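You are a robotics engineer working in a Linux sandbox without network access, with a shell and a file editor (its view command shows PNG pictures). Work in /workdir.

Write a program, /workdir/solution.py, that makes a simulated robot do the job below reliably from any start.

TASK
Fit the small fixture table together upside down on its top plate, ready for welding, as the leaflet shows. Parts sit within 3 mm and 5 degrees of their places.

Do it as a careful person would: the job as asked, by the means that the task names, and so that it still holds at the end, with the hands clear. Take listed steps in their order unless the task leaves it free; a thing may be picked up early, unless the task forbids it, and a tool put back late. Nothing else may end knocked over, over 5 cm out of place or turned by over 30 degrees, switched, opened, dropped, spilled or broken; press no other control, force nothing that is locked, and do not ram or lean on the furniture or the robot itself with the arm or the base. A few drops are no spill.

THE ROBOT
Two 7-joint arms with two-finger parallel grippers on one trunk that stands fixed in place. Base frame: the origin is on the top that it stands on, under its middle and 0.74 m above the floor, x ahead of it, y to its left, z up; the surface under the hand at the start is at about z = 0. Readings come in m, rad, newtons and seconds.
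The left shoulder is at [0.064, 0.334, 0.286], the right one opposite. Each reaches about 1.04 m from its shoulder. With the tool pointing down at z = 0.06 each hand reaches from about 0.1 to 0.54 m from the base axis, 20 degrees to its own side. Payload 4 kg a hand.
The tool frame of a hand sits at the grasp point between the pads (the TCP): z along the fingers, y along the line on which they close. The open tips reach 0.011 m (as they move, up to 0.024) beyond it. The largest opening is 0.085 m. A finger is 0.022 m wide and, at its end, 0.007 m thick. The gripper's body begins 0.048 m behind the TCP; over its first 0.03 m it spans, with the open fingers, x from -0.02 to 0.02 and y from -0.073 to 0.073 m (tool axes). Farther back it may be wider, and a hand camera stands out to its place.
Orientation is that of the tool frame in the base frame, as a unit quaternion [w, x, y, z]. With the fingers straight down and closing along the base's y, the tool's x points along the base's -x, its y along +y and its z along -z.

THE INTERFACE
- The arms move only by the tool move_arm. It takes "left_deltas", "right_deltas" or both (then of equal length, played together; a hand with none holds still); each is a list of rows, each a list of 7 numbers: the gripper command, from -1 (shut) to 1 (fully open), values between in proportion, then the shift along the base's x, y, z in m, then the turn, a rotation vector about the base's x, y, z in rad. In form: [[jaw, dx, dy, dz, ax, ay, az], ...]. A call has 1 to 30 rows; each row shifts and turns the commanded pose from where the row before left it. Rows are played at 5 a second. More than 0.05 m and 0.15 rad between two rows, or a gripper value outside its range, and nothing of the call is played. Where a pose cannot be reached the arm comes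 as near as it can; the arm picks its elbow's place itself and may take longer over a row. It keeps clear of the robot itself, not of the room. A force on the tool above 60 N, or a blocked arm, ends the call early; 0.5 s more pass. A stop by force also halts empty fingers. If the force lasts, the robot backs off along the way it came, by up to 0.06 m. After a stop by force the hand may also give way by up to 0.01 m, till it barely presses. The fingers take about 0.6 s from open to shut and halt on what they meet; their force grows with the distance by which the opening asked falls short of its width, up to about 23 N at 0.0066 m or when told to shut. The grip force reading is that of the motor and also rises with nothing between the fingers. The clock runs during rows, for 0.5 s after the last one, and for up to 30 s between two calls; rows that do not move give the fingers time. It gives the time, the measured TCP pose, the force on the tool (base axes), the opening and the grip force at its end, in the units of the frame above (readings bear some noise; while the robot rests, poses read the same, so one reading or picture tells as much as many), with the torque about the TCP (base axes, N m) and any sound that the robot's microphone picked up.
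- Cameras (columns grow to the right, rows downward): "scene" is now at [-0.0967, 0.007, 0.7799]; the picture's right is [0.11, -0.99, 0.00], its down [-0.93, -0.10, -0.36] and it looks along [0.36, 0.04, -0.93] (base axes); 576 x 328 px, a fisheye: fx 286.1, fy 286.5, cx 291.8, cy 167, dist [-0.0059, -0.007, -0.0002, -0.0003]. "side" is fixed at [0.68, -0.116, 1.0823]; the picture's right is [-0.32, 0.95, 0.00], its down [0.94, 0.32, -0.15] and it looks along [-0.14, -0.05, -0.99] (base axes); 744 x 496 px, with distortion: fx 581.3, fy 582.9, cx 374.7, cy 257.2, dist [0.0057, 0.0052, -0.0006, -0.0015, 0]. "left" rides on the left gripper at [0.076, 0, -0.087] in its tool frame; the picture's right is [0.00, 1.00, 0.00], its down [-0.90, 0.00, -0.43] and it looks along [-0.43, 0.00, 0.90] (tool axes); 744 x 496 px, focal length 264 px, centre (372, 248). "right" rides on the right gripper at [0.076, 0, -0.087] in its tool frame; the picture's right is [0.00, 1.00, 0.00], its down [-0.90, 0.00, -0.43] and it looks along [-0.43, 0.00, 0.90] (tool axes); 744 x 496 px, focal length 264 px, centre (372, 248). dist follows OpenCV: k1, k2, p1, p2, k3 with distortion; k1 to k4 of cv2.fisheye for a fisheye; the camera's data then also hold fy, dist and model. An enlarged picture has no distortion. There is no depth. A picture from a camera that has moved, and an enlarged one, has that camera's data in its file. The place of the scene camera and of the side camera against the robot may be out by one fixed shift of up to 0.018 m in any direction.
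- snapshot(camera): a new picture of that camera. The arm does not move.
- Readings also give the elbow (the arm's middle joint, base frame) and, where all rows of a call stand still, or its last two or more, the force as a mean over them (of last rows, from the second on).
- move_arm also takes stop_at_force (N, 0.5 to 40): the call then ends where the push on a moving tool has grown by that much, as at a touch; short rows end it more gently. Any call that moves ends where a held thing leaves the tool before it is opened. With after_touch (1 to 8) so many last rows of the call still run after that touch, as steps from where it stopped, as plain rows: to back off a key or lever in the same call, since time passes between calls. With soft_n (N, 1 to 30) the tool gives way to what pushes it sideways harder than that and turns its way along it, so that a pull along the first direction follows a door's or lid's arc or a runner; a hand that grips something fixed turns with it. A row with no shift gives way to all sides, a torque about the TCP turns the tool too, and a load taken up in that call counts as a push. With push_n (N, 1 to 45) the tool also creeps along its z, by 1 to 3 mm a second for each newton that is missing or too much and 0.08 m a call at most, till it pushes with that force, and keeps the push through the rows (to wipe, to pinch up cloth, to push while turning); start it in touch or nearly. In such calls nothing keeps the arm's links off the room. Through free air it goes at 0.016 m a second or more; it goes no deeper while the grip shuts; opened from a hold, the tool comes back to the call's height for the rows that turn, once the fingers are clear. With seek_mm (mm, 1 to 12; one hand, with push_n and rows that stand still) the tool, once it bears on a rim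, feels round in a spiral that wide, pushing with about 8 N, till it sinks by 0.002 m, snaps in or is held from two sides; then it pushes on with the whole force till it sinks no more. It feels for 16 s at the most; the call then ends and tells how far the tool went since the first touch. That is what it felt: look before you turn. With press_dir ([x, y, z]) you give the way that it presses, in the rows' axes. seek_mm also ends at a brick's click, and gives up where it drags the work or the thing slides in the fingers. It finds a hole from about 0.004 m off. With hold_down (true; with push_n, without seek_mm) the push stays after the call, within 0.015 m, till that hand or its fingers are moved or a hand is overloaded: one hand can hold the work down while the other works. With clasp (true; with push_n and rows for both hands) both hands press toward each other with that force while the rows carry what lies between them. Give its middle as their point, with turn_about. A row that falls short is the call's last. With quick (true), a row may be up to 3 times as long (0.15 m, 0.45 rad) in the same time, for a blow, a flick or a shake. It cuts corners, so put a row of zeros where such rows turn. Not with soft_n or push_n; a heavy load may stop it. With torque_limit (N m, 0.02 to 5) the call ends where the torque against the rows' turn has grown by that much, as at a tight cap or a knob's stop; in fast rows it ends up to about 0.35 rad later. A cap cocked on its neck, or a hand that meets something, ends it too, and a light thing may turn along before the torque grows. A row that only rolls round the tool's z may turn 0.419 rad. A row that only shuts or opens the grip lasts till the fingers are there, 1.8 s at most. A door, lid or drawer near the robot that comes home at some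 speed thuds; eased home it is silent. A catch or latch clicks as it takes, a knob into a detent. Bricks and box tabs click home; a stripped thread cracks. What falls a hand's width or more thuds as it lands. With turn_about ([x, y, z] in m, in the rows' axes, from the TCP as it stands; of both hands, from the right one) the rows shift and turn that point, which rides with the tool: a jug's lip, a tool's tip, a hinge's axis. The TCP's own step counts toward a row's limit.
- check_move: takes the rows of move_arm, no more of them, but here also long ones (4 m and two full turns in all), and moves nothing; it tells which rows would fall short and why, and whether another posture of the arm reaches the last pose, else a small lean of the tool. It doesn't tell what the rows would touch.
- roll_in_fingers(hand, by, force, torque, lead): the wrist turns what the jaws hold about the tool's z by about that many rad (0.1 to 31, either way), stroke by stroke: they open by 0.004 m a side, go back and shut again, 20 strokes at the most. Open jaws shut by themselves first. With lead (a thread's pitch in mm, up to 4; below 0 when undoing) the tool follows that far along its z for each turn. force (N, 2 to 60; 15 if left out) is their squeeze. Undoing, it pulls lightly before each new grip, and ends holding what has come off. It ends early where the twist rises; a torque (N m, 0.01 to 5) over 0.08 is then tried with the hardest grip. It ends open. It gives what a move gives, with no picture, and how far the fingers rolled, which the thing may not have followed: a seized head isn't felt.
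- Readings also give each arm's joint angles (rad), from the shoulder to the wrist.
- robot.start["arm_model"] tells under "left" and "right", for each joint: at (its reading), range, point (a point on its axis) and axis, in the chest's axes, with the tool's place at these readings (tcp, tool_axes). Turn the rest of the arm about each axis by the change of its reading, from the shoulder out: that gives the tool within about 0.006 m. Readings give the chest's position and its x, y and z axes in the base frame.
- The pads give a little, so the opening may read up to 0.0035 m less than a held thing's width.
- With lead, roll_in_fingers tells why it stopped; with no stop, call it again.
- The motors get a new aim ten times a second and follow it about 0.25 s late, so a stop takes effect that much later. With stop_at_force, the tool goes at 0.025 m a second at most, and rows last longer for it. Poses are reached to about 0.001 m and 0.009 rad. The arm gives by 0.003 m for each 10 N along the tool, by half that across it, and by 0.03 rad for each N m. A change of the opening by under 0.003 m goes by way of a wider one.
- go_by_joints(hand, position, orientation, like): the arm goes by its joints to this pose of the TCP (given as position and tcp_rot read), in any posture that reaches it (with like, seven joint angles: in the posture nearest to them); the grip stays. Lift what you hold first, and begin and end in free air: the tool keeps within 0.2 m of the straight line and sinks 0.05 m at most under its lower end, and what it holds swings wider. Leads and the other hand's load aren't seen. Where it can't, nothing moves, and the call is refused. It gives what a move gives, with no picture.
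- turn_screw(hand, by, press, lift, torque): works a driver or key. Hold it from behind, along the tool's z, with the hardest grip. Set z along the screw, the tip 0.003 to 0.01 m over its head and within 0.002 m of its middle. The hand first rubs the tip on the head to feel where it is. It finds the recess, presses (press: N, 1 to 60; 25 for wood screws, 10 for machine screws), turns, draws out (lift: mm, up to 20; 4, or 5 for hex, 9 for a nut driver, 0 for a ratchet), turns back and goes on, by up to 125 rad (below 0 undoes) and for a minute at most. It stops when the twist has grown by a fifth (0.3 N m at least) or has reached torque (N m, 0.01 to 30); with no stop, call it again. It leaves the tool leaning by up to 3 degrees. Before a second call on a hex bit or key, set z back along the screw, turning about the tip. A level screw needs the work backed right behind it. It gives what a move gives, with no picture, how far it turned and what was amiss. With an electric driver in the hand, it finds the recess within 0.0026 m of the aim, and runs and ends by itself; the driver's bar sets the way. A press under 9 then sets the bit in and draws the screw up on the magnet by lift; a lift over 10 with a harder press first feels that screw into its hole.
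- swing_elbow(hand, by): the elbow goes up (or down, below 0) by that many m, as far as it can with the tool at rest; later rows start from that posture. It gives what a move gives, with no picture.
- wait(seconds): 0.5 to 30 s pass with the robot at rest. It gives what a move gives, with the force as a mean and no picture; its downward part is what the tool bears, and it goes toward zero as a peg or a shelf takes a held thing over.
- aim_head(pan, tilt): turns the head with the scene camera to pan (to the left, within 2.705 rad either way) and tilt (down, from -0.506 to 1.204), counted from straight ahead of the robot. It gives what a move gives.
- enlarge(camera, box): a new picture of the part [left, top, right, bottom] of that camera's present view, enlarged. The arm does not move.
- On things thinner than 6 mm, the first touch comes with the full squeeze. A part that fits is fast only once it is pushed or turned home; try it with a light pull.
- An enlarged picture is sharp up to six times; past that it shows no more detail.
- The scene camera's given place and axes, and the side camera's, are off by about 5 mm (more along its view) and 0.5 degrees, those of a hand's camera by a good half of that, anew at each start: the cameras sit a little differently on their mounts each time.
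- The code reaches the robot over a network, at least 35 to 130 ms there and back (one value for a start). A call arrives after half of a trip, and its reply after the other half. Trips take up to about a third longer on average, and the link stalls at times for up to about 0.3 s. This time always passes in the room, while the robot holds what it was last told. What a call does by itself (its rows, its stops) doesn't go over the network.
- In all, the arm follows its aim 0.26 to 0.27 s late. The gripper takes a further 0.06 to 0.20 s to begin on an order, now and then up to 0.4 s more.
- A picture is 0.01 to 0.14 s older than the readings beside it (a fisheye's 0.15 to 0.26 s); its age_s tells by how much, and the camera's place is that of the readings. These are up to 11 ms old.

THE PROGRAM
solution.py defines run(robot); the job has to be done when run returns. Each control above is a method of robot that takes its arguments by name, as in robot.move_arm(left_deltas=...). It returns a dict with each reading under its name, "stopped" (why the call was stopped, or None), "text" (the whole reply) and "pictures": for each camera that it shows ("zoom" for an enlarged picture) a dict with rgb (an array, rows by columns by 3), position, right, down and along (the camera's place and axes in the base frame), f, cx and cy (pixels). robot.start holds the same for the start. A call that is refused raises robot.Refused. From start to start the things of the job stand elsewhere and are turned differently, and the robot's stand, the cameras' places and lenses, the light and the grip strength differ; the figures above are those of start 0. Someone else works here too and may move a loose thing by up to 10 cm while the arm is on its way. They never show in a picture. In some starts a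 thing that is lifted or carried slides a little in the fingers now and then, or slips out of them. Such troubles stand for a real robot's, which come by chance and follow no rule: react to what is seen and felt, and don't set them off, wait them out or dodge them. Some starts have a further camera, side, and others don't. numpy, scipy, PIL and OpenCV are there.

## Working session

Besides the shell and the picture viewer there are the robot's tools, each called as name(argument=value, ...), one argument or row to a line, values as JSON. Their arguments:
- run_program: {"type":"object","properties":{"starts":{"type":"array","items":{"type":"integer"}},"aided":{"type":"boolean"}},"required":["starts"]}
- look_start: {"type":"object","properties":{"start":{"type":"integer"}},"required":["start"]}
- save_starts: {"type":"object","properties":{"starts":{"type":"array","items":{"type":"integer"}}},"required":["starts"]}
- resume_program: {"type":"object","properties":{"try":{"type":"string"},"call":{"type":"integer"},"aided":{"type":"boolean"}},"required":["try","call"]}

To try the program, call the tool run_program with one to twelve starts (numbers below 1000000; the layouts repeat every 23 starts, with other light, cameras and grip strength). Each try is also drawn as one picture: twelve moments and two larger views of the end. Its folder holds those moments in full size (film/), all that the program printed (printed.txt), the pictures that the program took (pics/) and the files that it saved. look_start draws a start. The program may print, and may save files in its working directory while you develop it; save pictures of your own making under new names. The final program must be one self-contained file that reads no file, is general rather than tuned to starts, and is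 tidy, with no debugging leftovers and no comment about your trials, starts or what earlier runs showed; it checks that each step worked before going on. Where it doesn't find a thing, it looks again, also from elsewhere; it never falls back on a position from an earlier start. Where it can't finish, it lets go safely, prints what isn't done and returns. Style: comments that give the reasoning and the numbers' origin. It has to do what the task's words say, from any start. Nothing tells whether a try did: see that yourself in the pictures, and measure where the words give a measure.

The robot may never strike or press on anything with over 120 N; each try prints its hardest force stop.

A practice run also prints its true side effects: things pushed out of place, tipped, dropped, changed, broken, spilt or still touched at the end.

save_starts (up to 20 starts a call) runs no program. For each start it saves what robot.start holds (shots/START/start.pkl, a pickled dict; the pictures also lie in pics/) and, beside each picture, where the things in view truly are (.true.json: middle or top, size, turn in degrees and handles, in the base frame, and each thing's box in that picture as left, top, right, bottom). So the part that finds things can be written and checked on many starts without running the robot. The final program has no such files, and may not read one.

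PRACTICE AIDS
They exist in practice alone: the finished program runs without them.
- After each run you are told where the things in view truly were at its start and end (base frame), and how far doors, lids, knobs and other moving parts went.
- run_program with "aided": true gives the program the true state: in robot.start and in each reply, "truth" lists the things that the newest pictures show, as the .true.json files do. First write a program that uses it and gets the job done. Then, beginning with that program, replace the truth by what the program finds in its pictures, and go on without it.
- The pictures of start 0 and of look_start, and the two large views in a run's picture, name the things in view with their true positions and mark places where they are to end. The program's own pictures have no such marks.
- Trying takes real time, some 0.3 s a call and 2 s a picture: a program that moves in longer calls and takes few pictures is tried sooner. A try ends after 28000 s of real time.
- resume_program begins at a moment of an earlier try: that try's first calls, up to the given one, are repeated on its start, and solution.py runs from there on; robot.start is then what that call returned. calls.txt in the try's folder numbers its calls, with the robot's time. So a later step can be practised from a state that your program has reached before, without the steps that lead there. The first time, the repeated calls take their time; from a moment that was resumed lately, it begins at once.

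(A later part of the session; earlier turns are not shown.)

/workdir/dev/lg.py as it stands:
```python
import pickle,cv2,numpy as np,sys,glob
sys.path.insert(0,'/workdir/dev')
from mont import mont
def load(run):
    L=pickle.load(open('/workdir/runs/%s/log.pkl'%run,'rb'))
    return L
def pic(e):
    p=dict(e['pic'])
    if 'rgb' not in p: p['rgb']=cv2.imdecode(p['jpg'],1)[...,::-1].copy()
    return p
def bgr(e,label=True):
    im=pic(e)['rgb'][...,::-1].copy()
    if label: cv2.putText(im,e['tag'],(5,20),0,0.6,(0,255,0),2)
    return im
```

```bash
cd /workdir; cat dev/s/40_plan.py
```

```text
# ---------------------------------------------------------------- planning

# The leaflet's steps 2 to 6: each part's place in the plate's axes. Seated ribs have their tabs
# 4 mm deep in the 5 mm plate; the frames stand on it, between the inner and the outer short rib.
PLACES = ([(LONG, level((0, s * y, 0.0185), 0)) for y in LONG_AT for s in (-1, 1)]
          + [(SHORT, level((s * x, 0, 0.0185), np.pi / 2)) for x in SHORT_AT for s in (-1, 1)]
          + [(FRAME, level((s * np.mean(SHORT_AT), 0, 0.06), np.pi / 2)) for s in (-1, 1)])
STANDS = {LONG: 0.024, SHORT: 0.024, FRAME: 0.0575}     # height of the middle, in a rack or on the bench
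MIDDLE = {LONG: 0.002, SHORT: 0.002, FRAME: 0.0425}     # the middle of the bar that is gripped, in own axes
# The TCP in the part's axes: 31 mm of a rib and all of a frame's bar lie between the pads. On ribs
# it is 8 mm toward the camera, whose weight then rests on the part's middle.
GRIP = {LONG: (0.008, 0, 0.013), SHORT: (0.008, 0, 0.013), FRAME: (0, 0, 0.0455)}
WIDE = {LONG: 0.021, SHORT: 0.021, FRAME: 0.051}        # opening to come down over a part
SLACK = 0.035       # a part that slides farther than this in the fingers has left them
SPARE = (0.0012, 0.0006, 0.0001)    # room round the hand: the arm's own error; less where nothing else is left
RUN_UP = 0.045      # the last of the way to a grip goes straight along the fingers
# What the hand fills above a rib while it takes or fits it, in the rib's axes.
HEADROOM = Shape('headroom', None, [(-0.05, 0.05, -0.068, 0.068, 0.06, 0.2)])

# kind: 'top', 'side' or 'face'; pose: the part as it will lie between the pads; tool: the TCP in
# its axes; start: the TCP before the fingers shut, with the opening width.
Grip = namedtuple('Grip', 'kind cost pose tool start width')
Plan = namedtuple('Plan', 'part grip goal')


def lies_flat(part):
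    return abs(part.pose.R[2, 1]) > 0.5


def same_place(a, b):
    return np.linalg.norm(a.p - b.p) < 0.004 and abs(a.R[:, 0] @ b.R[:, 0]) > 0.998 and abs(a.R[2, 2] - b.R[2, 2]) < 0.3


def spine_of(part):
    """Points along the middle of the part's bar."""
    return part.pose(np.linspace(-1, 1, 60)[:, None] * (part.shape.high[0], 0, 0) + MIDDLE[part.shape] * UP)


class Scene:
    """What is known of the bench, and the choice of grips, ways and places on it."""

    def __init__(self, arm, plate):
        self.arm, self.plate = arm, plate
        self.loose, self.fitted = [], {}        # parts yet to fit; parts fitted, by their index in PLACES
        self.racks = {}
        self.fixed = [Thing(COLUMN, Pose(arm.shoulder * (1, s, 0))) for s in (-1, 1)] + [Thing(POST, Pose())]
        self.ground = []                        # the views that show where the bench is bare
        self.misses = []                        # the kind of each grip that missed a fallen part, and the part's pose
        self.spare = SPARE[0]

    def parts(self, shape=None):
        return [part for part in (*self.loose, *self.fitted.values()) if shape in (None, part.shape)]

    def things(self, *but):
        return [thing for thing in (self.plate, *self.parts(), *self.racks.values(), *self.fixed) if thing not in but]

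    def missing(self, shape):
        return sum(kind is shape for kind, _ in PLACES) - len(self.parts(shape))

    def forget(self, part):
        self.loose = [other for other in self.loose if other is not part]
        self.fitted = {index: other for index, other in self.fitted.items() if other is not part}

    def place(self, index):
        return self.plate.pose @ PLACES[index][1]

    def slots(self, shape):
        return [self.racks[shape].pose @ Pose((0, y, STANDS[shape])) for y in SLOTS]

    def stands(self, part):
        """Whether a frame stands on the bench, or a rib in its rack (where it has 9 degrees of play)."""
        height, (pitch, _, upright) = part.pose.p[2], part.pose.R[2]
        if abs(height - STANDS[part.shape]) > 0.002 or abs(pitch) > 0.02 or upright < 0.975:
            return False
        return part.shape is FRAME or any(in_line(part.pose, slot, 0.006) for slot in self.slots(part.shape))

    def buried(self, part):
        """Whether a third of the part's spine would be inside the bench or another thing."""
        spine = spine_of(part)
        inside = [other.shape.distance(other.pose.inverse()(spine)) == 0 for other in self.things(part)
                  if other not in self.fixed]
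        return np.mean(np.any([spine[:, 2] < 0, *inside], axis=0)) > 0.33

    def covered(self, part):
        spine = spine_of(part)
        return any(other.meets(spine, spine + UP).min() < 1 for other in self.loose if other is not part)

    def settle(self, part):
        """Lays a part that is on its side onto what is under it, if that moves no point by over 4 mm.

        The pictures give its height and roll less well than the fingertips need them. It rests in that
        plane, of all that clear its supports, which is the lowest at its middle.
        """
        shape, pose = part.shape, part.pose
        side = np.sign(pose.R[2, 1])
        face = np.array([(x, -side * shape.high[1], z) for (x0, x1), _, (z0, z1) in shape.boxes
                         for x in np.arange(x0 + 0.0015, x1, 0.003) for z in np.linspace(z0 + 0.0015, z1 - 0.0015, 6)])
        above = pose(face) + 0.004 * UP
        free = np.min([other.meets(above, above * (1, 1, 0)) for other in self.things(part)], axis=0)
        terms = np.column_stack([np.ones(len(face)), face[:, 0], face[:, 2]])
        gaps = np.where(free > 0, free, 1) * above[:, 2] - 0.004        # what starts inside a thing is beside it
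        sink = linprog([-1, 0, -MIDDLE[shape]], A_ub=terms, b_ub=gaps, bounds=(None, None)).x
        if sink is not None and np.abs(terms @ sink).max() < 0.004:
            part.pose = (pose + -sink[0] * UP).nudged([0, 0, 0, side * sink[2], 0, -side * sink[1]])

    def room(self, thing, *but, enough=0.03):
        """The least gap between the thing and all else. Tall things get 4 mm more: they meet the
        hand's body and wrist, whose places are less sure than the fingers'."""
        gaps = [thing.gap(other, enough + 0.004) - 0.004 * (other.shape in (FRAME, LEAFLET))
                for other in self.things(*but)]
        return min(thing.bounds()[0][2], *gaps)

    def hand_fits(self, width, pose, *but):
        """Whether the hand can come to the pose along its fingers."""
        return all(self.room(Thing(hand_shape(width), pose @ Pose(-back * UP)), *but, enough=0.002) > self.spare
                   for back in np.linspace(0, RUN_UP, 4))

    # -- ways

    def route(self, goal, load, floor):
        """The lowest way for the hand that passes everything by 10 mm; failing that, the roomiest.

        load is the held part in tool axes, or None. It is taken to hang as low as a slide could leave it,
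        and may be turned over the plate, where its ends have the most room.
        """
        arm, hand = self.arm, hand_shape(round(max(self.arm.opening, 0.0425 * (self.arm.jaw + 1)), 3))
        vias = [[]]
        if load and abs(wrap(yaw_of(goal.R) - yaw_of(arm.aim.R))) > 0.3:
            along = heading(yaw_of(arm.aim.R))
            points = [self.plate.pose((0, y, 0)) for y in (0, -0.03, 0.03)]
            vias += [[p] for p in points] + [[arm.aim.p + along * (along @ (p - arm.aim.p)), p] for p in points]
        best, found = 0.001, None
        for height, via in itertools.product(np.arange(max(floor, min(arm.aim.p[2], goal.p[2])), 0.45, 0.015), vias):
            legs, gap = arm.legs(goal, height, via), 0.01
            for pose in itertools.chain(*legs[1:-1]):
                gap = min(gap, self.room(Thing(hand, pose), enough=0.01))
                if load:
                    gap = min(gap, self.room(Thing(load.shape, pose @ load.pose + (0.01 - SLACK) * UP), enough=0.01))
                if gap <= best:
                    break
            else:
                best, found = gap + 1e-4, legs
                if best > 0.01:
                    break
        return found

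    # -- grips

    def top_grips(self, part):
        """Grips on the two faces, from the top edge.

        A lean in the part's plane keeps the pads flat on it and brings near and far places within reach.
        A rib may also be tipped by the shutting fingers: within its play if it stands in the rack, and by
        up to 40 degrees if it lies with its top edge free, so that one finger gets under it.
        """
        shape, pose, pivot = part.shape, part.pose, -0.016
        leans, tips, racked = np.arange(-0.4, 0.41, 0.05), [0], shape is not FRAME and self.stands(part)
        if racked:
            pivot, tips = COMB_TOP - 0.003 - STANDS[shape], np.arange(-0.15, 0.151, 0.01)
            pose = level(pose((0, 0, pivot)), bearing(pose.R[:, 0])) + -pivot * UP
        elif shape is not FRAME:
            leans, tips = leans[::2], np.arange(-0.7, 0.71, 0.1)
        for end, lean, tip in itertools.product(ENDWISE, leans, tips):
            tipped = pose @ end @ rolled(tip, pivot)
            # A steep scoop is 6 mm shallower, or the lower finger would meet the bench under the rack.
            tool = Pose(GRIP[shape], down(0, lean)) + 0.006 * (abs(tip) > 0.45) * UP
            width = round(WIDE[shape] + 0.013 * abs(tip), 3)
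            edge = (tipped.inverse() @ part.pose)((0, 0, shape.high[2]))[1]
            aside = np.sign(edge) * max(0, abs(edge) - (width / 2 - shape.high[1] - 0.002))
            cost = 2 * abs(lean) + 10 * abs(tip) + 20 * max(0, abs(tip) - 0.12) * racked
            yield Grip('top', cost, tipped, tool, tipped @ (tool + (0, aside, 0)), width)

    def side_grips(self, part):
        """Grips across the bar of a part that lies on its side; on a rib only the fingertips get hold."""
        shape = part.shape
        if shape is FRAME:
            widths, bite, tips, shifts = [WIDE[FRAME]], 0.025, [0], (0, -0.025, 0.025)
        else:       # the shifts stay clear of the tabs
            widths, bite, tips = (0.044, 0.041), 0.002, (0, -0.1, 0.1, -0.2, 0.2)
            shifts = (0, -0.03, 0.03) if shape is LONG else (0,)
        for end, width, lean, tip, shift in itertools.product(ENDWISE, widths, np.arange(-3, 4) / 10, tips, shifts):
            tipped = part.pose @ end @ rolled(tip, MIDDLE[shape])
            side = np.sign(tipped.R[2, 1])
            tool = Pose((shift, side * (shape.high[1] - bite + tip_length(width)), MIDDLE[shape]),
                        turn((-side * np.pi / 2, 0, 0)) @ down(0, lean))
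            cost = 6 * abs(lean) + 10 * abs(tip) + 40 * abs(shift) + 400 * (widths[0] - width)
            yield Grip('side', cost, tipped, tool, tipped @ tool, width)

    def face_grips(self, rib):
        """The two fingertips 4 mm over a flat rib's face, and 50 mm apart along it so that it keeps its bearing."""
        for end, lean, shift in itertools.product(ENDWISE, np.arange(-5, 6) / 10, (0, -0.008, 0.008)):
            pose = rib.pose @ end
            side = np.sign(pose.R[2, 1])
            tip = Pose((0, 0.006 * side, MIDDLE[rib.shape] + shift),
                       turn((-side * np.pi / 2, 0, 0)) @ down(np.pi / 2, lean))
            tool = tip @ Pose((0.011 * np.sign(lean), 0, -tip_length(0.05)))     # leaning, its lower edge touches
            yield Grip('face', 6 * abs(lean) + 100 * abs(shift), pose, tool, pose @ tool, 0.05)

    def grips(self, part, kind):
        return {'top': self.top_grips, 'side': self.side_grips, 'face': self.face_grips}[kind](part)

    def can_take(self, part, grip, *but):
        """Whether the hand gets to the grip, at most 56 degrees from upright, without touching anything.
        What has missed twice is not tried again."""
        return (grip.start.R[2, 2] < -0.56 and self.arm.reaches(grip.start)
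                and sum(kind == grip.kind and same_place(pose, part.pose) for kind, pose in self.misses) < 2
                and self.arm.reaches(grip.pose @ grip.tool + 0.02 * UP)
                and self.hand_fits(grip.width, grip.start, part, *but)
                and Thing(hand_shape(grip.width), grip.start).gap(part, 0.002) > 0.001)

    def plan(self, part, grips, goals, *but):
        """The first of the goals that one of the grips can take the part to, with the easiest such grip."""
        arm, grips = self.arm, sorted(grips, key=lambda grip: grip.cost)
        grips = list(itertools.dropwhile(lambda grip: not self.can_take(part, grip, *but), grips))
        can_take = functools.cache(lambda k: self.can_take(part, grips[k], *but))
        for goal in goals if grips else ():
            options = []
            for (k, grip), end in itertools.product(enumerate(grips), ENDWISE):
                put = goal @ end @ grip.tool
                if put.R[2, 2] < 0.05 and arm.reaches(put) and arm.reaches(put + 0.04 * UP):
                    twists = np.abs([arm.twist(grip.start), arm.twist(put), arm.twist(Pose(put.p, grip.start.R))])
                    options.append((grip.cost + 0.1 * twists.sum() + 5 * max(0, twists.max() - TWIST), k, goal @ end))
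            for _, k, end in sorted(options, key=lambda option: option[0]):
                if can_take(k) and self.hand_fits(grips[k].width, end @ grips[k].tool, part, *but):
                    return Plan(part, grips[k], end)
        return None

    # -- places

    def lying_on(self, part, pose):
        """The other loose parts that are at that pose of the part, or over it."""
        return [other for other in self.loose if other is not part
                and any(Thing(part.shape, pose + rise * UP).gap(other, 0.002) < 0.001 for rise in np.arange(4) * 0.02)]

    def in_the_way(self, thing, margin):
        """Whether the thing is where the hand will be for one of the ribs that are left."""
        poses = [self.place(index) for index, (shape, _) in enumerate(PLACES)
                 if index not in self.fitted and shape is not FRAME]
        poses += [part.pose for part in self.loose if part.shape is not FRAME]
        return any(Thing(HEADROOM, pose).gap(thing) < margin for pose in poses)

    def spots(self, part, *but):
        """Poses in which a frame can stand, or a rib lie, on bare bench and in nobody's way; the nearest first.
        A long rib also has room along the plate's middle."""
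        stance = Pose(STANDS[FRAME] * UP) if part.shape is FRAME else Pose(0.002 * UP) @ rolled(np.pi / 2)
        on_plate = Thing(part.shape, self.plate.pose @ Pose(PLATE.high[2] * UP) @ stance)
        if part.shape is LONG and all(on_plate.gap(other) > 0.02 for other in self.things(part, self.plate, *but)):
            yield on_plate.pose
        steps, base = np.arange(-0.45, 0.451, 0.015), bearing(self.plate.pose.R[:, 0])
        x, y, yaw = (grid.ravel() for grid in np.meshgrid(steps, steps, base + np.arange(6) * np.pi / 6))
        middle = np.column_stack([part.pose.p[0] + x, part.pose.p[1] + y, np.zeros(len(x))])
        along, across = (np.column_stack([np.cos(a), np.sin(a), np.zeros(len(a))]) for a in (yaw, yaw + np.pi / 2))
        keep = np.argsort(np.hypot(x, y) + 0.015 * np.abs(wrap(2 * (yaw - bearing(part.pose.R[:, 0])))))
        for a, b in itertools.product((-1.03, -0.5, 0.5, 1.03), (-0.032, 0.032)):       # all round its foot
            points = middle[keep] + a * part.shape.high[0] * along[keep] + b * across[keep]
            keep = keep[np.any([view.shows(points) & (view.read(view.wood, view.project(points)) > 0.5)
                                for view in self.ground], axis=0)]
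        for k in keep:
            spot = Thing(part.shape, level(middle[k], yaw[k]) @ stance)
            if (self.arm.reaches(Pose(spot.pose(GRIP[part.shape]), down(0))) and not self.in_the_way(spot, 0.014)
                    and all(spot.gap(other) > 0.02 for other in self.things(part, *but))):
                yield spot.pose

    def homes(self, part):
        """Where a part can wait upright: a frame on the bench, a rib in its rack next to the others."""
        if part.shape is FRAME:
            return self.spots(part)
        slots = [slot for slot in self.slots(part.shape) if not self.lying_on(part, slot)]
        return sorted(slots, key=lambda slot: -np.linalg.norm(slot.p - self.plate.pose.p))

    def beds(self, rib, goal, *but):
        """Poses in which a rib can lie flat on a rack's combs and be scooped up from there."""
        for rack, y, way, side in itertools.product(self.racks.values(), (0, 0.022, 0.04, 0.05), (-1, 1), (-1, 1)):
            bed = Thing(rib.shape, rack.pose @ Pose((0, way * y, COMB_TOP + 0.002)) @ rolled(side * np.pi / 2))
            if (all(bed.gap(other) > 0.009 for other in self.things(rib, rack, *but))
                    and self.plan(bed, self.top_grips(bed), [goal], rib, *but)):
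                yield bed.pose

    def drags(self, rib, *but):
        """The straight ways, as lists of poses, along which a flat rib can be dragged.

        3 mm higher, it is clear of what it lies on but not of the plate's rim or a rail.
        """
        def free(pose):
            return all(Thing(rib.shape, pose + 0.003 * UP).gap(other, 0.001) > 0 for other in self.things(rib, *but))

        along = heading(bearing(rib.pose.R[:, 0]))
        for side, slant in itertools.product((-1, 1), (0, -2, 2)):
            way = side * np.cross(UP, along) + slant * along
            yield list(itertools.takewhile(free, (rib.pose + far * way for far in np.arange(0.004, 0.06, 0.002))))

    def clearings(self, rib, *but):
        """Poses to which a flat rib can be dragged so that the fingers get at both its edges.

        Along each way the middle of the first good stretch is taken; long stretches come first.
        """
        def good(pose):
            moved = Thing(rib.shape, pose)
            return any(self.can_take(moved, grip, rib, *but) for grip in self.side_grips(moved) if grip.cost < 3)

        stretches = [list(itertools.islice(filter(good, way), 7)) for way in self.drags(rib, *but)]
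        stretches = sorted(filter(None, stretches),
                           key=lambda stretch: (-min(len(stretch), 5), np.linalg.norm(stretch[0].p - rib.pose.p)))
        return [stretch[len(stretch) // 2] for stretch in stretches]

    # -- what to do next

    def plan_aside(self, part, *reserved):
        """A plan to get a part out of the way, and clear of the reserved things: upright if it can be, else flat."""
        def clear(poses):
            return (pose for pose in poses if not same_place(pose, part.pose)
                    and all(Thing(part.shape, pose).gap(thing) > 0.02 for thing in reserved))

        plan = self.plan(part, self.top_grips(part), clear(self.homes(part)))
        if plan or not lies_flat(part):
            return plan
        return self.plan(part, self.side_grips(part), clear(self.spots(part)))

    def plan_toward(self, part, goal, *but):
        """A plan to take the part to the goal, or else a step toward a lie in which its top can be gripped."""
        blocking = [other for other in self.lying_on(part, goal) if other not in but]
        plan = self.plan(part, self.top_grips(part), [goal], *but, *blocking)
        if plan or not lies_flat(part):
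            return None if blocking else plan
        if part.shape is FRAME:
            return self.plan(part, self.side_grips(part), self.spots(part, *but), *but)
        if not any(self.can_take(part, grip, *but) for grip in self.side_grips(part)):
            return self.plan(part, self.face_grips(part), self.clearings(part, *but), *but)
        plan = self.plan(part, self.side_grips(part), self.beds(part, goal, *but), *but)
        # While the racks have no room for a bed it waits, but not where the work would box it in.
        if not plan and any(part.gap(other) < 0.002 for other in (self.plate, *self.parts()) if other is not part):
            plan = self.plan(part, self.side_grips(part), self.spots(part, *but), *but)
        return plan if plan and not same_place(plan.goal, part.pose) else None

    def next_plan(self, index):
        """The next move toward filling that place."""
        shape, goal = PLACES[index][0], self.place(index)
        for frame in self.loose if shape is not FRAME else ():
            if frame.shape is FRAME and (not self.stands(frame) or self.in_the_way(frame, 0.006)):
                plan = self.plan_aside(frame)
                if plan:
                    return plan

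        def order(part):        # uncovered parts first, of those the fallen ones, then the nearest
            return self.covered(part), self.stands(part), np.linalg.norm(part.pose.p - self.plate.pose.p)

        parts = sorted((part for part in self.loose if part.shape is shape), key=order)
        for part in parts:
            plan = self.plan_toward(part, goal)
            if plan:
                return plan
        # Another part may lie on the place, or too close for the fingers: then that one has to go first.
        movable = self.loose + [part for part in self.fitted.values() if part.shape is shape]
        for part, other in itertools.product(parts, movable):
            near = other is not part and (part.gap(other, 0.1) < 0.1 or Thing(shape, goal).gap(other, 0.1) < 0.1)
            wish = near and self.plan_toward(part, goal, other)
            if wish:
                hand = hand_shape(wish.grip.width)
                plan = self.plan_aside(other, Thing(shape, wish.goal), Thing(hand, wish.grip.start),
                                       Thing(hand, wish.goal @ wish.grip.tool))
                if plan:
                    return plan
        # The last resort is to drag a fallen rib as far as it goes, toward the plate: it will lie differently then.
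        for rib in self.loose:
            if rib.shape is not FRAME and lies_flat(rib):
                ends = sorted((way[-1] for way in self.drags(rib) if len(way) > 5),
                              key=lambda end: np.linalg.norm(end.p - self.plate.pose.p))
                plan = self.plan(rib, self.face_grips(rib), ends)
                if plan:
                    return plan
        return None
```

```bash
cd /workdir; sed -n 1,330p dev/s/50_job.py
```

```text
# ---------------------------------------------------------------- the job

ENTRY = {LONG: 0.004, SHORT: 0.036, FRAME: 0.036}       # how far above its seat a part first meets others
LOOSE = {LONG: 0.008, SHORT: 0.008, FRAME: 0.035}       # opening that only keeps it from toppling
# Where a part can rest level, in the axes of its place: a long rib with half of each tab past its slot,
# the others on top of the ribs.
REST = {LONG: (0.012, 0), SHORT: (0.01, 0.01), FRAME: (0.01, 0.01)}

# How far a pose may be off in a fit (shifts, then turns, in the thing's own axes).
ON_BENCH = (0.02, 0.02, 1e-4, 1e-4, 1e-4, 0.1)
UPRIGHT = (0.01, 0.01, 3e-4, 0.003, 0.002, 0.05)
RACKED = (0.01, 0.01, 3e-4, 0.05, 0.002, 0.05)
SEATED = (0.002, 0.002, 0.004, 0.03, 0.03, 0.01)
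ANYHOW = (0.01, 0.01, 0.01, 0.3, 0.1, 0.1)
GOOD = 0.6          # share of a thing's edges that must match; shadows and faint edges take up to a third

# Views of the plate that tell its pose and the hand camera's mount apart: opposite yaws show the mount's
# shift, two heights its tilt, and the two from over the plate's ends its roll. For each: the target
# along the plate, the share of a half turn, and the lean, distance and above of Arm.facing.
CALIBRATION = ((0, 0, 0.35, 0.42, 0), (-0.18, 0, 0.15, 0.4, 0.3), (0.18, 0, 0.15, 0.4, 0.3), (0, 1, 0.35, 0.42, 0),
               (0, 0.8, 0.2, 0.24, 0), (0, 0.4, 0.1, 0.2, 0), (0, 0, 0.2, 0.24, 0))
HIGH = 0.29         # a TCP at this height is clear of all on the bench, known or not


class GiveUp(Exception):
    """The job cannot go on."""


class Dropped(Exception):
    """The part is not between the fingers."""


def leaflet_in(view, plate, robot):
    """The leaflet, with its sheet laid over the largest pale patch that is neither the plate nor
    the robot; None if it does not match that."""
    shown = ~np.any([view.cover(thing) for thing in robot], axis=0)
    pale = np.uint8(shown & ~view.cover(plate) & (view.mask['steel'] > 0.5) & (view.rgb.min(2) > 120))
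    for step in (cv2.MORPH_CLOSE, cv2.MORPH_OPEN):
        pale = cv2.morphologyEx(pale, step, np.ones((3, 3)))
    rims = cv2.findContours(pale, cv2.RETR_EXTERNAL, cv2.CHAIN_APPROX_NONE)[0]
    if not rims:
        return None

    def filled(points):
        return (cv2.fillPoly(np.zeros_like(pale), [np.int32(points)], 1) > 0) & shown

    def mismatch(x):
        model = filled(view.project(level((x[0], x[1], 0), x[2])(SHEET)))
        return -np.count_nonzero(model & patch) / np.count_nonzero(model | patch)

    rim = max(rims, key=cv2.contourArea)
    patch = filled(rim)
    ray = view.camera.R @ np.r_[(rim.mean((0, 1)) - view.centre) / view.f, 1]
    middle = view.camera.p + ray * (0.13 - view.camera.p[2]) / ray[2]
    seeds = [np.r_[middle[:2], yaw] for yaw in np.arange(12) * np.pi / 6]
    best = min((minimize(mismatch, x, method='Nelder-Mead', tol=0.001,
                         options={'initial_simplex': np.vstack([x, x + np.diag([0.04, 0.04, 0.3])])})
                for x in seeds), key=lambda result: result.fun)
    return Thing(LEAFLET, level((*best.x[:2], 0), best.x[2])) if -best.fun > GOOD else None


def plate_in(view, around, radius, others, give=ON_BENCH):
    best, found = GOOD - 0.15, None
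    for pose in view.bars(PLATE, 0.005, around, radius, 4):
        plate = Thing(PLATE, pose + -0.0025 * UP)
        match = fit(plate, [view], others, give, 0.01).overall
        if match > best:
            best, found = match, plate
    return found


def like(pose, other):
    """The pose, turned end for end if that brings it nearer to the other."""
    return pose @ ENDWISE[int(pose.R[:, 0] @ other.R[:, 0] < 0)]


class Job:
    def __init__(self, robot):
        self.robot, self.arm, self.scene = robot, None, None
        self.held = self.in_hand = None         # the part in the fingers; its pose in tool axes

    # -- going and looking

    def travel(self, goal, floor=0.0):
        arm = self.arm
        for _ in range(2):
            legs = self.scene.route(goal, self.held and Thing(self.held.shape, self.in_hand), floor)
            if legs is None:
                raise GiveUp('there is no clear way for the hand')
            arm.follow(legs)
            self.check_hold()
            if not arm.astray():
                return
            # A joint is at its stop, or something was met: rise clear and take the usual posture.
            arm.own_up()
            arm.rise_to(HIGH + 0.04)
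            arm.by_joints(arm.elbow_up(arm.within_reach(Pose(at_height(goal.p, HIGH + 0.04), goal.R))))
            self.check_hold()
        raise GiveUp('the arm does not reach where it has to')

    def look(self, target, yaws, lean, distance, above=0.3, floor=0.0):
        """A list with one view of the target, from farther off where there is no room; empty if none can be had."""
        arm = self.arm
        arm.jaw = OPEN      # open fingers leave the picture's middle free
        for farther, yaw in itertools.product(np.arange(0, 0.2, 0.03), yaws):
            pose = arm.facing(target, yaw, lean, distance + farther, above)
            if (arm.reaches(pose) and abs(arm.twist(pose)) < 2.6 and pose.p[2] > floor
                    and self.scene.room(Thing(hand_shape(0.085), pose)) > 0.02):
                self.travel(pose, floor)
                arm.raise_elbow()
                return [arm.view()]
        return []

    def crosswise(self, pose):
        """The hand's two yaws that lay a thing's length across the picture, the less twisted one first."""
        azimuth = self.arm.azimuth(pose.p)
        twist = wrap(2 * (bearing(pose.R[:, 0]) + np.pi / 2 - azimuth)) / 2
        return azimuth + twist, azimuth + twist - np.copysign(np.pi, twist)

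    def both_sides(self, pose, floor=0.0):
        """Two views of a long thing, from 20 degrees to either side of it."""
        yaws = self.crosswise(pose)
        return self.look(pose.p, yaws, -0.2, 0.27, floor=floor) + self.look(pose.p, yaws, 0.5, 0.27, floor=floor)

    def over_plate(self):
        """Two views straight down from points diagonally apart, which together show the height of every edge."""
        pose = self.scene.plate.pose
        targets = sorted(pose([(-0.06, -0.03, 0), (0.06, 0.03, 0)]), key=lambda p: np.linalg.norm(p - self.arm.aim.p))
        return [view for target in targets for view in self.look(target, self.crosswise(pose), 0.03, 0.3, 0.42)]

    def head_view(self, pan, tilt):
        """The middle of the fisheye's picture, enlarged to be rid of its distortion."""
        self.robot.aim_head(pan=pan, tilt=tilt)
        return View(self.robot.enlarge(camera='scene', box=[132, 7, 452, 327])['pictures']['zoom'])

    # -- finding things

    def survey(self):
        """Finds the plate with the head, measures it and the hand's camera on it, then finds all else."""
        arms = [Arm(self.robot, side) for side in ('left', 'right')]
        for arm in arms:
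            arm.rise_to(arm.pose.p[2] + 0.08)       # a move by joints may sink 0.05 m
            arm.park()
        for pan, tilt in ((0, 1.1), (0.5, 1.0), (-0.5, 1.0), (0, 0.8)):
            head = self.head_view(pan, tilt)
            plate = plate_in(head, 0.45 * heading(pan), 0.45, [], (0.02, 0.02, 0.02, 0.02, 0.02, 0.1))
            if plate:
                break
        else:
            raise GiveUp('the plate was not found')
        rough = plate.pose
        arm = self.arm = min(arms, key=lambda arm: np.linalg.norm(arm.shoulder - rough.p))
        scene = self.scene = Scene(arm, plate)
        arm.by_joints(arm.elbow_up(Pose(at_height(rough.p, HIGH + 0.04), down(arm.azimuth(rough.p), 0.3))))
        wide = self.calibrate() or self.calibrate()
        if not wide:
            raise GiveUp('the plate could not be measured')
        # The head's own error is taken out by making it agree about the plate.
        head.camera = plate.pose @ like(rough, plate.pose).inverse() @ head.camera
        scene.ground = wide + [head]
        # When the head looked, the upper arms stood upright on their columns.
        robot = [Thing(part.shape, part.pose + z * UP) for part in scene.fixed for z in (0, COLUMN.high[2])]
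        leaflet = leaflet_in(head, plate, robot)
        if leaflet:
            scene.fixed.append(leaflet)
            if leaflet.pose.inverse()(plate.pose.p)[1] < 0:     # the easel may well stand before a wall
                arm.fence = leaflet.pose @ Pose((0, LEAFLET.high[1], 0))
        for shape in (FRAME, LONG, SHORT):
            self.find_standing(shape, wide)

    def calibrate(self):
        """Measures the plate and the hand camera's mount. Gives the high views, which show the bench all round."""
        arm, plate, views = self.arm, self.scene.plate, []
        near, far = self.crosswise(plate.pose)
        for shift, share, lean, distance, above in CALIBRATION:
            first, yaw = not views, near + share * (far - near)
            views += self.look(plate.pose((shift, 0, 0)), [yaw], lean, distance, above, HIGH * (distance > 0.3))
            if first and views:
                found = plate_in(views[0], plate.pose.p, 0.15, []) or plate
                plate.pose = level(at_height(found.pose.p, PLATE.high[2]), bearing(found.pose.R[:, 0]))
        if len(views) < 5:
            return None
        fit(plate, views, [], ON_BENCH, 0.01, calibrate=True)
        if min(fit(plate, views, [], ON_BENCH, 0.003, calibrate=True)) < GOOD + 0.1:
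            return None
        error = views[0].given.inverse() @ views[0].camera
        arm.correction = np.r_[error.p, rotvec(error.R)]
        return [view for view in views if view.camera.p[2] > 0.3]

    def measure(self, part, views, give, reach=0.006):
        """Fits a part that is roughly known; gives the share of its edges that match, where its ends
        and notches, which are few and less sure, count for a third."""
        if not views:
            return 0
        others = self.scene.things(part)
        fit(part, views, others, give, reach)
        slid, results = slide(part, views, others, 0.025), []
        for pose in [slid] + [part.pose] * int(np.linalg.norm(slid.p - part.pose.p) > 0.002):
            part.pose = pose
            _, lengthwise, cross = fit(part, views, others, give, 0.003)
            results.append((min((2 * lengthwise + cross) / 3, cross + 0.25), part.pose))
        match, part.pose = max(results, key=lambda result: result[0])
        if part.shape in MIDDLE and match > GOOD and lies_flat(part):
            self.scene.settle(part)
        return 0 if part.shape in MIDDLE and self.scene.buried(part) else match

    def add_standing(self, shape, view, around, radius, views):
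        """Adds parts of that shape, as they are laid out: frames singly, ribs as a row in their rack.
        They are sought in the view, and measured in the views."""
        scene = self.scene
        model, offsets, height = (FRAME, [0], 0.1) if shape is FRAME else (ROW[shape], SLOTS, 0.026)

        def free(thing):
            return all(thing.gap(other) > 0.003 for other in scene.things())

        for pose in view.bars(shape, height, around, radius, 12) if scene.missing(shape) else ():
            trials = [Thing(model, Pose(at_height(pose.p, STANDS[shape]), pose.R) @ Pose((0, -y, 0))) for y in offsets]
            matches = [free(trial) and self.measure(trial, views, UPRIGHT) for trial in trials]
            best = trials[np.argmax(matches)]
            if max(matches) > GOOD and free(best):
                scene.loose += [Thing(shape, best.pose @ Pose((0, y, 0))) for y in offsets]
                if shape is not FRAME:
                    scene.racks[shape] = Thing(RACK[shape], level(at_height(best.pose.p, 0), bearing(best.pose.R[:, 0])))
                if not scene.missing(shape):
                    return

    def stops(self, around):
        """Points to look down at, one after the other: the given one, then a ring round it."""
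        return [at_height(around, 0)] + [at_height(around, 0) + 0.25 * heading(k * np.pi / 3) for k in range(6)]

    def find_standing(self, shape, wide):
        """Finds all parts of that shape in the views at hand; failing that, in new ones from elsewhere."""
        scene = self.scene
        for view in scene.ground:
            self.add_standing(shape, view, scene.plate.pose.p, 0.48, wide)
        for target in self.stops(scene.plate.pose.p):
            if scene.missing(shape):
                for view in self.look(target, [self.arm.azimuth(target)], 0.3, 0.42, floor=HIGH):
                    self.add_standing(shape, view, target, 0.3, [view])
        if scene.missing(shape):
            raise GiveUp(f'a {shape.name} was not found')

    def track_plate(self, views):
        """Measures the plate anew; it is loose, and what is fitted moves with it."""
        scene, plate = self.scene, self.scene.plate
        before, others = plate.pose, scene.things(plate)
        if self.held:
            others.append(Thing(self.held.shape, self.arm.pose @ self.in_hand))
        for again in (False, True) if views else ():
            found = plate_in(views[0], before.p, 0.15, others) if again else plate
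            if found:
                plate.pose = like(found.pose, before)
                if fit(plate, views, others, ON_BENCH).overall > GOOD:
                    for index, part in scene.fitted.items():
                        part.pose = scene.place(index)
                    return True
        plate.pose = before
        return False

    def at_place(self, part, index):
        """Whether the part is at that place: the job allows 3 mm and 5 degrees, and less is asked here.
        It cannot lie deeper than its seat, so such a reading counts less."""
        place = self.scene.place(index)
        off = place.inverse() @ like(part.pose, place)
        shift = np.linalg.norm([*off.p[:2], max(off.p[2], -off.p[2] / 3)])
        return part.shape is PLACES[index][0] and shift < 0.0025 and np.linalg.norm(rotvec(off.R)) < np.radians(4.5)

    def note(self, part):
        """Enters a part that has been measured: as fitted if it is at an open place, else as loose."""
        scene = self.scene
        scene.forget(part)
        for index in range(len(PLACES)):
            if index not in scene.fitted and self.at_place(part, index):
                scene.fitted[index], part.pose = part, scene.place(index)
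                return
        scene.loose.append(part)

    def doubted(self, part, views):
        """Whether the views show enough of where the part is believed to be, and disagree with that."""
        others, trial = self.scene.things(part), Thing(part.shape, part.pose)
        views = [view for view in views if len(view.outline(part, others)[0]) >= 40]
        if not views:
            return False
        for index, other in self.scene.fitted.items():
            if other is part:
                return fit(trial, views, others, SEATED, 0.003).overall < GOOD or not self.at_place(trial, index)
        match = fit(trial, views, others, ANYHOW, 0.003).overall
        return match < GOOD - 0.1 or np.linalg.norm(trial.pose.p - part.pose.p) > 0.015

    def check_parts(self, views):
        """Looks more closely at each part that the views cast doubt on, and forgets one that has gone."""
        scene = self.scene
        for part in scene.parts():
            if self.doubted(part, views):
                close = self.both_sides(part.pose, 0.15)
                if part not in scene.loose and close and not self.doubted(part, close):
                    continue
                if self.measure(part, close, ANYHOW) > GOOD:
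                    self.note(part)
                else:
                    scene.forget(part)

    def rough_poses(self, shape, view, around):
        layer = view.unexplained(shape, self.scene.things())
        return [pose for height in ((0.025, 0.09) if shape is FRAME else (0.025,))
                for pose in view.bars(shape, height, around, 0.3, 3, layer)]

    def lie_of(self, shape, pose, views):
        """The best match, and the part, for one that lies roughly along that pose in whatever roll."""
        line = centre_line(views, [view.unexplained(shape, self.scene.things()) for view in views], pose, shape)
        # The line runs along the middle of a face, or along the bright top edge of a part that is upright.
        trials = [Thing(shape, line @ rolled(k * np.pi / 9) @ Pose(-on_line * UP))
                  for on_line, most in ((MIDDLE[shape], 6), (shape.high[2], 2)) for k in range(-most, most + 1)]
        matches = [self.measure(trial, views, ANYHOW, 0.008) for trial in trials]
        return max(matches), trials[np.argmax(matches)]

    def add_fallen(self, shape, view, around):
        """Adds a part of that shape in whatever way it lies: roughly from the view, then from both its sides."""
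        for pose in self.rough_poses(shape, view, around):
            match, part = self.lie_of(shape, pose, [view] + self.both_sides(pose, 0.15))
            if match > GOOD:
                self.note(part)
                return True
        return False

    def find_lost(self, around):
        """Searches for the parts that are missing, outward from a point. What fell may have moved others."""
        scene = self.scene
        for target in self.stops(around):
            yaws = self.crosswise(Pose(target, scene.plate.pose.R))
```

```bash
cd /workdir; sed -n 331,612p dev/s/50_job.py; cat dev/hook_drop.py; cat dev/tv.py
```

```text
            views = self.look(target, yaws, 0.2, 0.38, floor=0.2)
            self.track_plate(views)
            for check in (True, False):
                for view, shape in itertools.product(views, (FRAME, SHORT, LONG)):
                    while scene.missing(shape) and self.add_fallen(shape, view, target):
                        pass
                if check:
                    self.check_parts(views)
            if len(scene.parts()) == len(PLACES):
                return
        raise GiveUp('a part is lost')

    def inspect(self, plan):
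        """Measures the part from close by; tells whether it is still about where the plan has it."""
        part, before = plan.part, plan.part.pose
        if self.scene.stands(part):     # seen edge on, between the fingers
            yaw = bearing(plan.grip.pose.R[:, 0])
            views = self.look(part.pose((0, 0, part.shape.high[2])), (yaw, yaw + np.pi), 0.2, 0.27, 0)
            if self.measure(part, views, UPRIGHT if part.shape is FRAME else RACKED) > GOOD:
                return np.linalg.norm(part.pose.p - before.p) < 0.01
            part.pose = before
        if self.measure(part, self.both_sides(before), ANYHOW) > GOOD:
            return np.linalg.norm(part.pose.p - before.p) < 0.01
        self.scene.forget(part)
        self.find_lost(before.p)
        return False

    # -- handling

    def check_hold(self):
        if self.held and self.arm.opening < self.held.shape.high[1]:        # half the part's thickness
            raise Dropped

    def pick(self, part, grip):
        """Grips the part and eases it off its support; tells whether the fingers got there."""
        arm, start, take = self.arm, grip.start, grip.pose @ grip.tool
        back = arm.within_reach(start @ Pose(-RUN_UP * UP))
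        arm.jaw = jaw_for(grip.width)
        self.travel(back)
        if grip.kind == 'top' or part.shape is FRAME:
            blocked = arm.feel(start, 8)
        else:
            # The tips go down to what the rib lies on, then back by as much as they reach out in shutting.
            touched = arm.feel(start @ Pose(0.006 * UP), 4)
            depth = (start.inverse() @ arm.pose).p[2]
            blocked = depth < -0.002
            start = take = start @ Pose((depth - 0.0013 * touched) * UP)
            arm.move([take])
        if blocked:
            arm.move([back], step=0.015)
            return False
        if np.linalg.norm(take.p - start.p) > 0.001:    # the hand rises with the edge that it lifts
            for share in np.linspace(0.25, 1, 4):
                arm.jaw = jaw_for(grip.width + share * (LOOSE[part.shape] - grip.width))
                arm.move([start + share * (take.p - start.p + 0.004 * UP)])
        arm.grip(SHUT)
        # The pads centre and square the part; only the errors in their plane stay in the grip.
        slip = (grip.pose @ grip.tool).inverse() @ arm.pose
        self.in_hand = (grip.tool @ Pose(slip.p * (1, 0, 1), turn(rotvec(slip.R) * (0, 1, 0)))).inverse()
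        self.scene.forget(part)
        self.held = part
        self.check_hold()
        way = grip.pose.R[:, 2] if grip.pose.R[2, 2] > 0.97 else UP     # out of a slot in the part's own plane
        arm.move([arm.within_reach(arm.aim + 0.022 * way)], step=0.008)
        self.check_hold()
        return True

    def drag(self, rib, grip, goal):
        """Draws a flat rib to the goal under the fingertips. Pressed with 10 N, three times its
        weight, they hold it better than the bench does."""
        arm = self.arm
        arm.jaw = jaw_for(grip.width)
        self.travel(arm.within_reach(grip.start + RUN_UP * UP))
        if arm.feel(grip.start + -0.01 * UP, 4):
            for point in (arm.pose.p, (goal @ grip.tool).p, (goal @ grip.tool).p):
                arm.rub(point, 10)
                arm.own_up()
            rib.pose = goal
        arm.rise_to(arm.aim.p[2] + RUN_UP)

    def let_go(self, width):
        """Opens, and draws the fingers off along their length."""
        arm, self.held = self.arm, None
        arm.grip(jaw_for(width))
        arm.move([arm.within_reach(arm.aim @ Pose(-RUN_UP * UP))], step=0.02)

    def set_down(self, spot, width):
        """Lowers the held part onto the bench or a rack till it bears there."""
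        part, tool = self.held, spot @ self.in_hand.inverse()
        self.travel(tool + SLACK * UP)
        self.arm.feel(tool + -0.004 * UP)
        self.check_hold()
        self.let_go(width)
        part.pose = spot
        self.scene.loose.append(part)

    def put_back(self):
        """Lifts the held part clear and stands it where it can wait; failing that, lowers it where it is."""
        arm, part = self.arm, self.held
        arm.rise_to(arm.aim.p[2] + max(ENTRY.values()) + SLACK)
        self.check_hold()
        part.pose = arm.aim @ self.in_hand
        grip = Grip('top', 0, part.pose, self.in_hand.inverse(), arm.aim, WIDE[part.shape])
        plan = self.scene.plan(part, [grip], self.scene.homes(part))
        if plan:
            self.set_down(plan.goal, grip.width)
        else:
            self.lower()

    def lower(self):
        self.arm.feel(Pose(at_height(self.arm.aim.p, 0.02), self.arm.aim.R))
        self.let_go(self.arm.opening + 0.012)

    def seat(self, place, sure):
        """Lowers the held part into its place on the plate; tells whether it went in.

        sure: whether the part is level and at a known height in the fingers.
        """
        arm, scene, shape = self.arm, self.scene, self.held.shape
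        clear = max(ENTRY.values()) + SLACK + 0.01
        for offsets in ((0,), (0, -0.0025, 0.0025), (0, -0.005, 0.005, -0.0075, 0.0075)):
            for rise in (clear, clear + 0.06):
                self.travel(scene.plate.pose @ place @ self.in_hand.inverse() + rise * UP)
                if self.track_plate([arm.view()]):
                    break
            tool = scene.plate.pose @ place @ self.in_hand.inverse()
            if not scene.hand_fits(LOOSE[shape], tool + ENTRY[shape] * UP):     # the plate has been moved
                return False
            if not sure:
                self.grip_anew(place)
                self.track_plate([arm.view()])
                tool = scene.plate.pose @ place @ self.in_hand.inverse()
            self.travel(tool + (ENTRY[shape] + SLACK + 0.003) * UP)
            arm.feel(tool + (ENTRY[shape] + 0.003) * UP)
            if any(self.work_in(tool + offset * heading(yaw_of(tool.R))) for offset in offsets):
                return True
            sure = False
        return False

    def work_in(self, tool):
        """Down to the first touch, then round and round under a light push till the part sinks.

        Slots and notches leave half a millimetre to either side, less than the hand can be sure of.
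        After each round the middle moves to where the hand really was, which yields to whatever guides
        the part. Sideways the hand is the softer, so it goes farther that way; at 6 N of push the
        friction is well under the 10 N that would drag the plate.
        """
        arm, axes, middle = self.arm, turn(yaw_of(tool.R) * UP), tool.p

        def home():
            self.check_hold()
            return arm.pose.p[2] < tool.p[2] + 0.0012       # a tab on the plate is 4 mm higher

        def sink():
            arm.feel(Pose(at_height(arm.aim.p, tool.p[2] - 0.003), tool.R))
            return home()

        self.check_hold()
        arm.own_up()
        arm.move([Pose(at_height(p, arm.aim.p[2] + 0.0015), tool.R) for p in (arm.aim.p, middle)], step=0.002)
        if sink():
            return True
        sizes = [1, 1.6]
        while sizes:
            size, top, reached = sizes.pop(0), arm.pose.p[2], []
            for step in ((0, 0.0017, 0), (-0.0012, 0, 0), (0, -0.0017, 0), (0.0012, 0, 0)):
                before = arm.pose.p[2]
                arm.rub(middle + size * axes @ step, 6)
                if home() or (arm.pose.p[2] < before - 0.0015 and sink()):
                    return True
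                reached.append(arm.pose.p)
            middle = np.mean(reached, axis=0)
            if arm.pose.p[2] < top - 0.002:     # it has got past one edge and stands on the next
                sizes = [1, 1.6]
        return self.caught(middle, axes[:, 0])

    def caught(self, middle, along):
        """Whether the held part is in its slots though the hand is too high, as after a slide in the fingers.

        Lifted by 1 mm, a part that stands on top moves lengthwise freely; one in its slots gives
        some 6 N for each mm past their play, either way.
        """
        arm, forces = self.arm, []
        arm.own_up()
        centre = Pose(at_height(middle, arm.aim.p[2] + 0.001), arm.aim.R)
        for shift in (-0.0016, 0.0016):
            arm.move([centre + shift * along] * 3)
            forces.append(arm.force @ along)
        arm.move([centre])
        arm.rub(middle, 10)
        self.check_hold()
        return forces[0] - forces[1] > 4

    def grip_anew(self, place):
        """Stands the part beside its place, where it rests level at a known height, and grips it afresh."""
        arm, shape = self.arm, self.held.shape
        inward = -np.sign((place.R.T @ place.p)[1])
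        rest = self.scene.plate.pose @ place @ Pose((REST[shape][0], REST[shape][1] * inward, ENTRY[shape]))
        tool = self.in_hand.inverse()
        tool = rest @ Pose((*tool.p[:2], GRIP[shape][2]), tool.R)
        self.travel(tool + (SLACK + 0.012) * UP)
        arm.feel(tool + -0.004 * UP)
        self.check_hold()
        arm.grip(jaw_for(LOOSE[shape]))
        arm.move([tool], step=0.005)
        arm.grip(SHUT)
        self.in_hand = Pose(at_height(tool.p, arm.pose.p[2]), tool.R).inverse() @ rest
        arm.rise_to(tool.p[2] + SLACK)
        self.check_hold()

    def advance(self, plan, index):
        """Makes one move toward filling that place, and checks what came of it."""
        scene, part = self.scene, plan.part
        to_plate = self.at_place(Thing(part.shape, plan.goal), index)
        plan = self.inspect(plan) and scene.plan(part, scene.grips(part, plan.grip.kind), [plan.goal])
        if not plan:
            return
        stands, misses = scene.stands(part), scene.misses
        scene.misses = misses + [(plan.grip.kind, part.pose)] * (not stands)
        if plan.grip.kind == 'face':
            self.drag(part, plan.grip, plan.goal)
        elif self.pick(part, plan.grip):
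            scene.misses = misses
            if not to_plate:
                self.set_down(plan.goal, plan.grip.width)
            elif self.seat(scene.plate.pose.inverse() @ plan.goal, stands):
                self.let_go(WIDE[part.shape] - 0.005)
                scene.fitted[index], part.pose = part, scene.place(index)
                views = self.over_plate()
                self.track_plate(views)
                self.check_parts(views)
            else:
                self.put_back()

    def plan_for(self, index):
        """The next move. While none is found, fallen parts are sought afresh and less room is asked for."""
        scene = self.scene
        for scene.spare in SPARE:
            plan = scene.next_plan(index)
            if plan:
                return plan
            scene.misses = []
            for part in [part for part in scene.loose if not scene.stands(part)]:
                scene.forget(part)
                self.find_lost(part.pose.p)
        raise GiveUp(f'no {PLACES[index][0].name} can be gripped')

    def assemble(self):
        scene, arm = self.scene, self.arm
        for _ in range(60):     # ten parts, and room for mishaps
            if len(scene.parts()) < len(PLACES):
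                self.find_lost(arm.pose.p)
            if len(scene.fitted) == len(PLACES):
                return
            index = min(set(range(len(PLACES))) - set(scene.fitted))
            try:
                self.advance(self.plan_for(index), index)
            except Dropped:
                self.held = None
                arm.own_up()
                arm.rise_to(arm.aim.p[2] + 0.06)
        raise GiveUp('too many tries have failed')

    def withdraw(self):
        """Sets down what is still held, and takes the hand clear."""
        if self.held:
            self.lower()
        self.arm.rise_to(HIGH)


def run(robot):
    job = Job(robot)
    try:
        job.survey()
        job.assemble()
        print('All ten parts are seen at their places.')
    except (GiveUp, robot.Refused) as reason:
        fitted = job.scene.fitted if job.scene else {}
        left = [shape.name for index, (shape, _) in enumerate(PLACES) if index not in fitted]
        print(f'Not done: {reason}. Not fitted: {", ".join(left)}.')
    if job.arm:
        job.withdraw()
_D = dict(rng=None, left=4, seen=None)
_P = {'long rib': 0.33, 'short rib': 0.33, 'leg frame': 0.6}
def _HOOK(job, kw):
    """Practice only: opens the fingers for a moment somewhere along a carry."""
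    if not job or not job.held or 'travel' not in _S['stack'] or len(kw) > 1: return
    if _D['rng'] is None: _D['rng'] = np.random.default_rng(int(abs(job.robot.start['left_position'][0] + job.robot.start['left_elbow'][1]) * 1e4))
    if _D['seen'] is job.in_hand or 'grip_anew' in _S['stack']: return
    _D['seen'] = job.in_hand; key = list(kw)[0]; rows = [list(r) for r in kw[key]]; rng = _D['rng']
    frame = job.held.shape is FRAME
    if len(rows) < 5 or _D['left'] <= (0 if frame and len(job.scene.fitted) >= 8 else 1) or rng.random() > _P[job.held.shape.name]: return
    _D['left'] -= 1; r = int(rng.integers(0, len(rows) - 1))
    for row in rows[r:r + 3]: row[0] = float(jaw_for(0.05 if frame else 0.022))
    _log('HOOK', job.held.shape.name[:5], '%d/%d' % (r, len(rows)))
    return {key: rows}
import sys,time; sys.path.insert(0,'/workdir/dev')
from lg import *
for f in sorted(glob.glob('/workdir/dev/s/[0-8]*.py')): exec(compile(open(f).read(),f,'exec'))
np.set_printoptions(precision=2,suppress=True,linewidth=170)
SH={'long rib':LONG,'short rib':SHORT,'red leg frame':FRAME}
BY={'long rib':LONG,'short rib':SHORT,'leg frame':FRAME,'plate':PLATE,'leaflet':LEAFLET}
def view(e,corr=None):
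    if corr is None: corr=e.get('corr',np.zeros(6))
    return View(pic(e),np.zeros(6) if e['cam']=='scene' else corr,None if e['cam']=='scene' else e['read'][e['cam']+'_opening'])
def known(e): return [Thing(BY[n],Pose(p,R)) for n,p,R in e['things'] if n in BY]
def tthing(t):
    return Thing(SH.get(t['name'],PLATE),level(t['centre'] if t['name'] in SH else [*t['centre'][:2],0.0025],np.radians(t['yaw'])))
def draw(v,things,others=(),z=1):
    im=np.clip(v.rgb[...,::-1],0,255).astype('u1'); im[v.clear==0]=im[v.clear==0]//2+60
    im=cv2.resize(im,None,fx=z,fy=z,interpolation=cv2.INTER_CUBIC)
    for t in things:
        point,normal,rim,_=v.outline(t,[o for o in others if o is not t],t.shape in (LONG,SHORT)); pixel,found=v.seek(t,point,normal,rim,0); u=v.project(t.pose(point))
        ok=found&(np.abs(((u-pixel)*normal).sum(1))<1)
        for q,o in zip(u,ok): cv2.circle(im,tuple(np.int32(((q+.5)*z-.5)*16)),14,(0,255,0) if o else (255,0,255),-1,cv2.LINE_AA,4)
    return im
def diff(t,tt):
    d=tt.pose.inverse()@t.pose
    if d.R[0,0]<0: d=d@level((0,0,0),np.pi)
    return np.r_[d.p*1e3,np.degrees(rotvec(d.R))]
def calib(L):
    return next(e['corr'] for e in L if 'corr' in e and e['corr'].any())
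class FakeArm(Arm):
    def __init__(s,start,side,read=None):
        class R: pass
        r=R(); r.start=start; Arm.__init__(s,r,side)
        if read: s.take(read); s.aim=s.pose
def scene_of(run,e):
    """A Scene as the program believed it at that picture."""
    n=int(run.split('start')[1]); st=pickle.load(open('/workdir/shots/%d/start.pkl'%(n if n<25 else n%23),'rb'))
    arm=FakeArm(st,e['cam'],e['read']); arm.correction=e['corr']
    T=known(e); sc=Scene(arm,T[0]); sc.fixed+=[t for t in T if t.shape is LEAFLET]
    for k,(p,R) in e['racks'].items(): sc.racks[BY[k]]=Thing(RACK[BY[k]],Pose(p,R))
    for t in T:
        if t.shape in (LONG,SHORT,FRAME):
            i=next((i for i,(p,R) in e['fitted'].items() if np.allclose(p,t.pose.p)),None)
            if i is None: sc.loose.append(t)
            else: sc.fitted[i]=t
    return sc
def job_of(run,e):
    j=Job(None); j.scene=scene_of(run,e); j.arm=j.scene.arm; return j
def vs(th,truth):
    c=[t for t in truth if SH.get(t['name']) is th.shape]; t=min(c,key=lambda t:np.linalg.norm(t['centre']-th.pose.p)); y=np.radians(t['yaw'])
    return np.r_[turn(-y*UP)@(th.pose.p-t['centre'])*1e3,np.degrees(wrap(2*(bearing(th.pose.R[:,0])-y))/2),np.degrees(np.arccos(min(1,th.pose.R[2,2])))-t['tilt']]
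```

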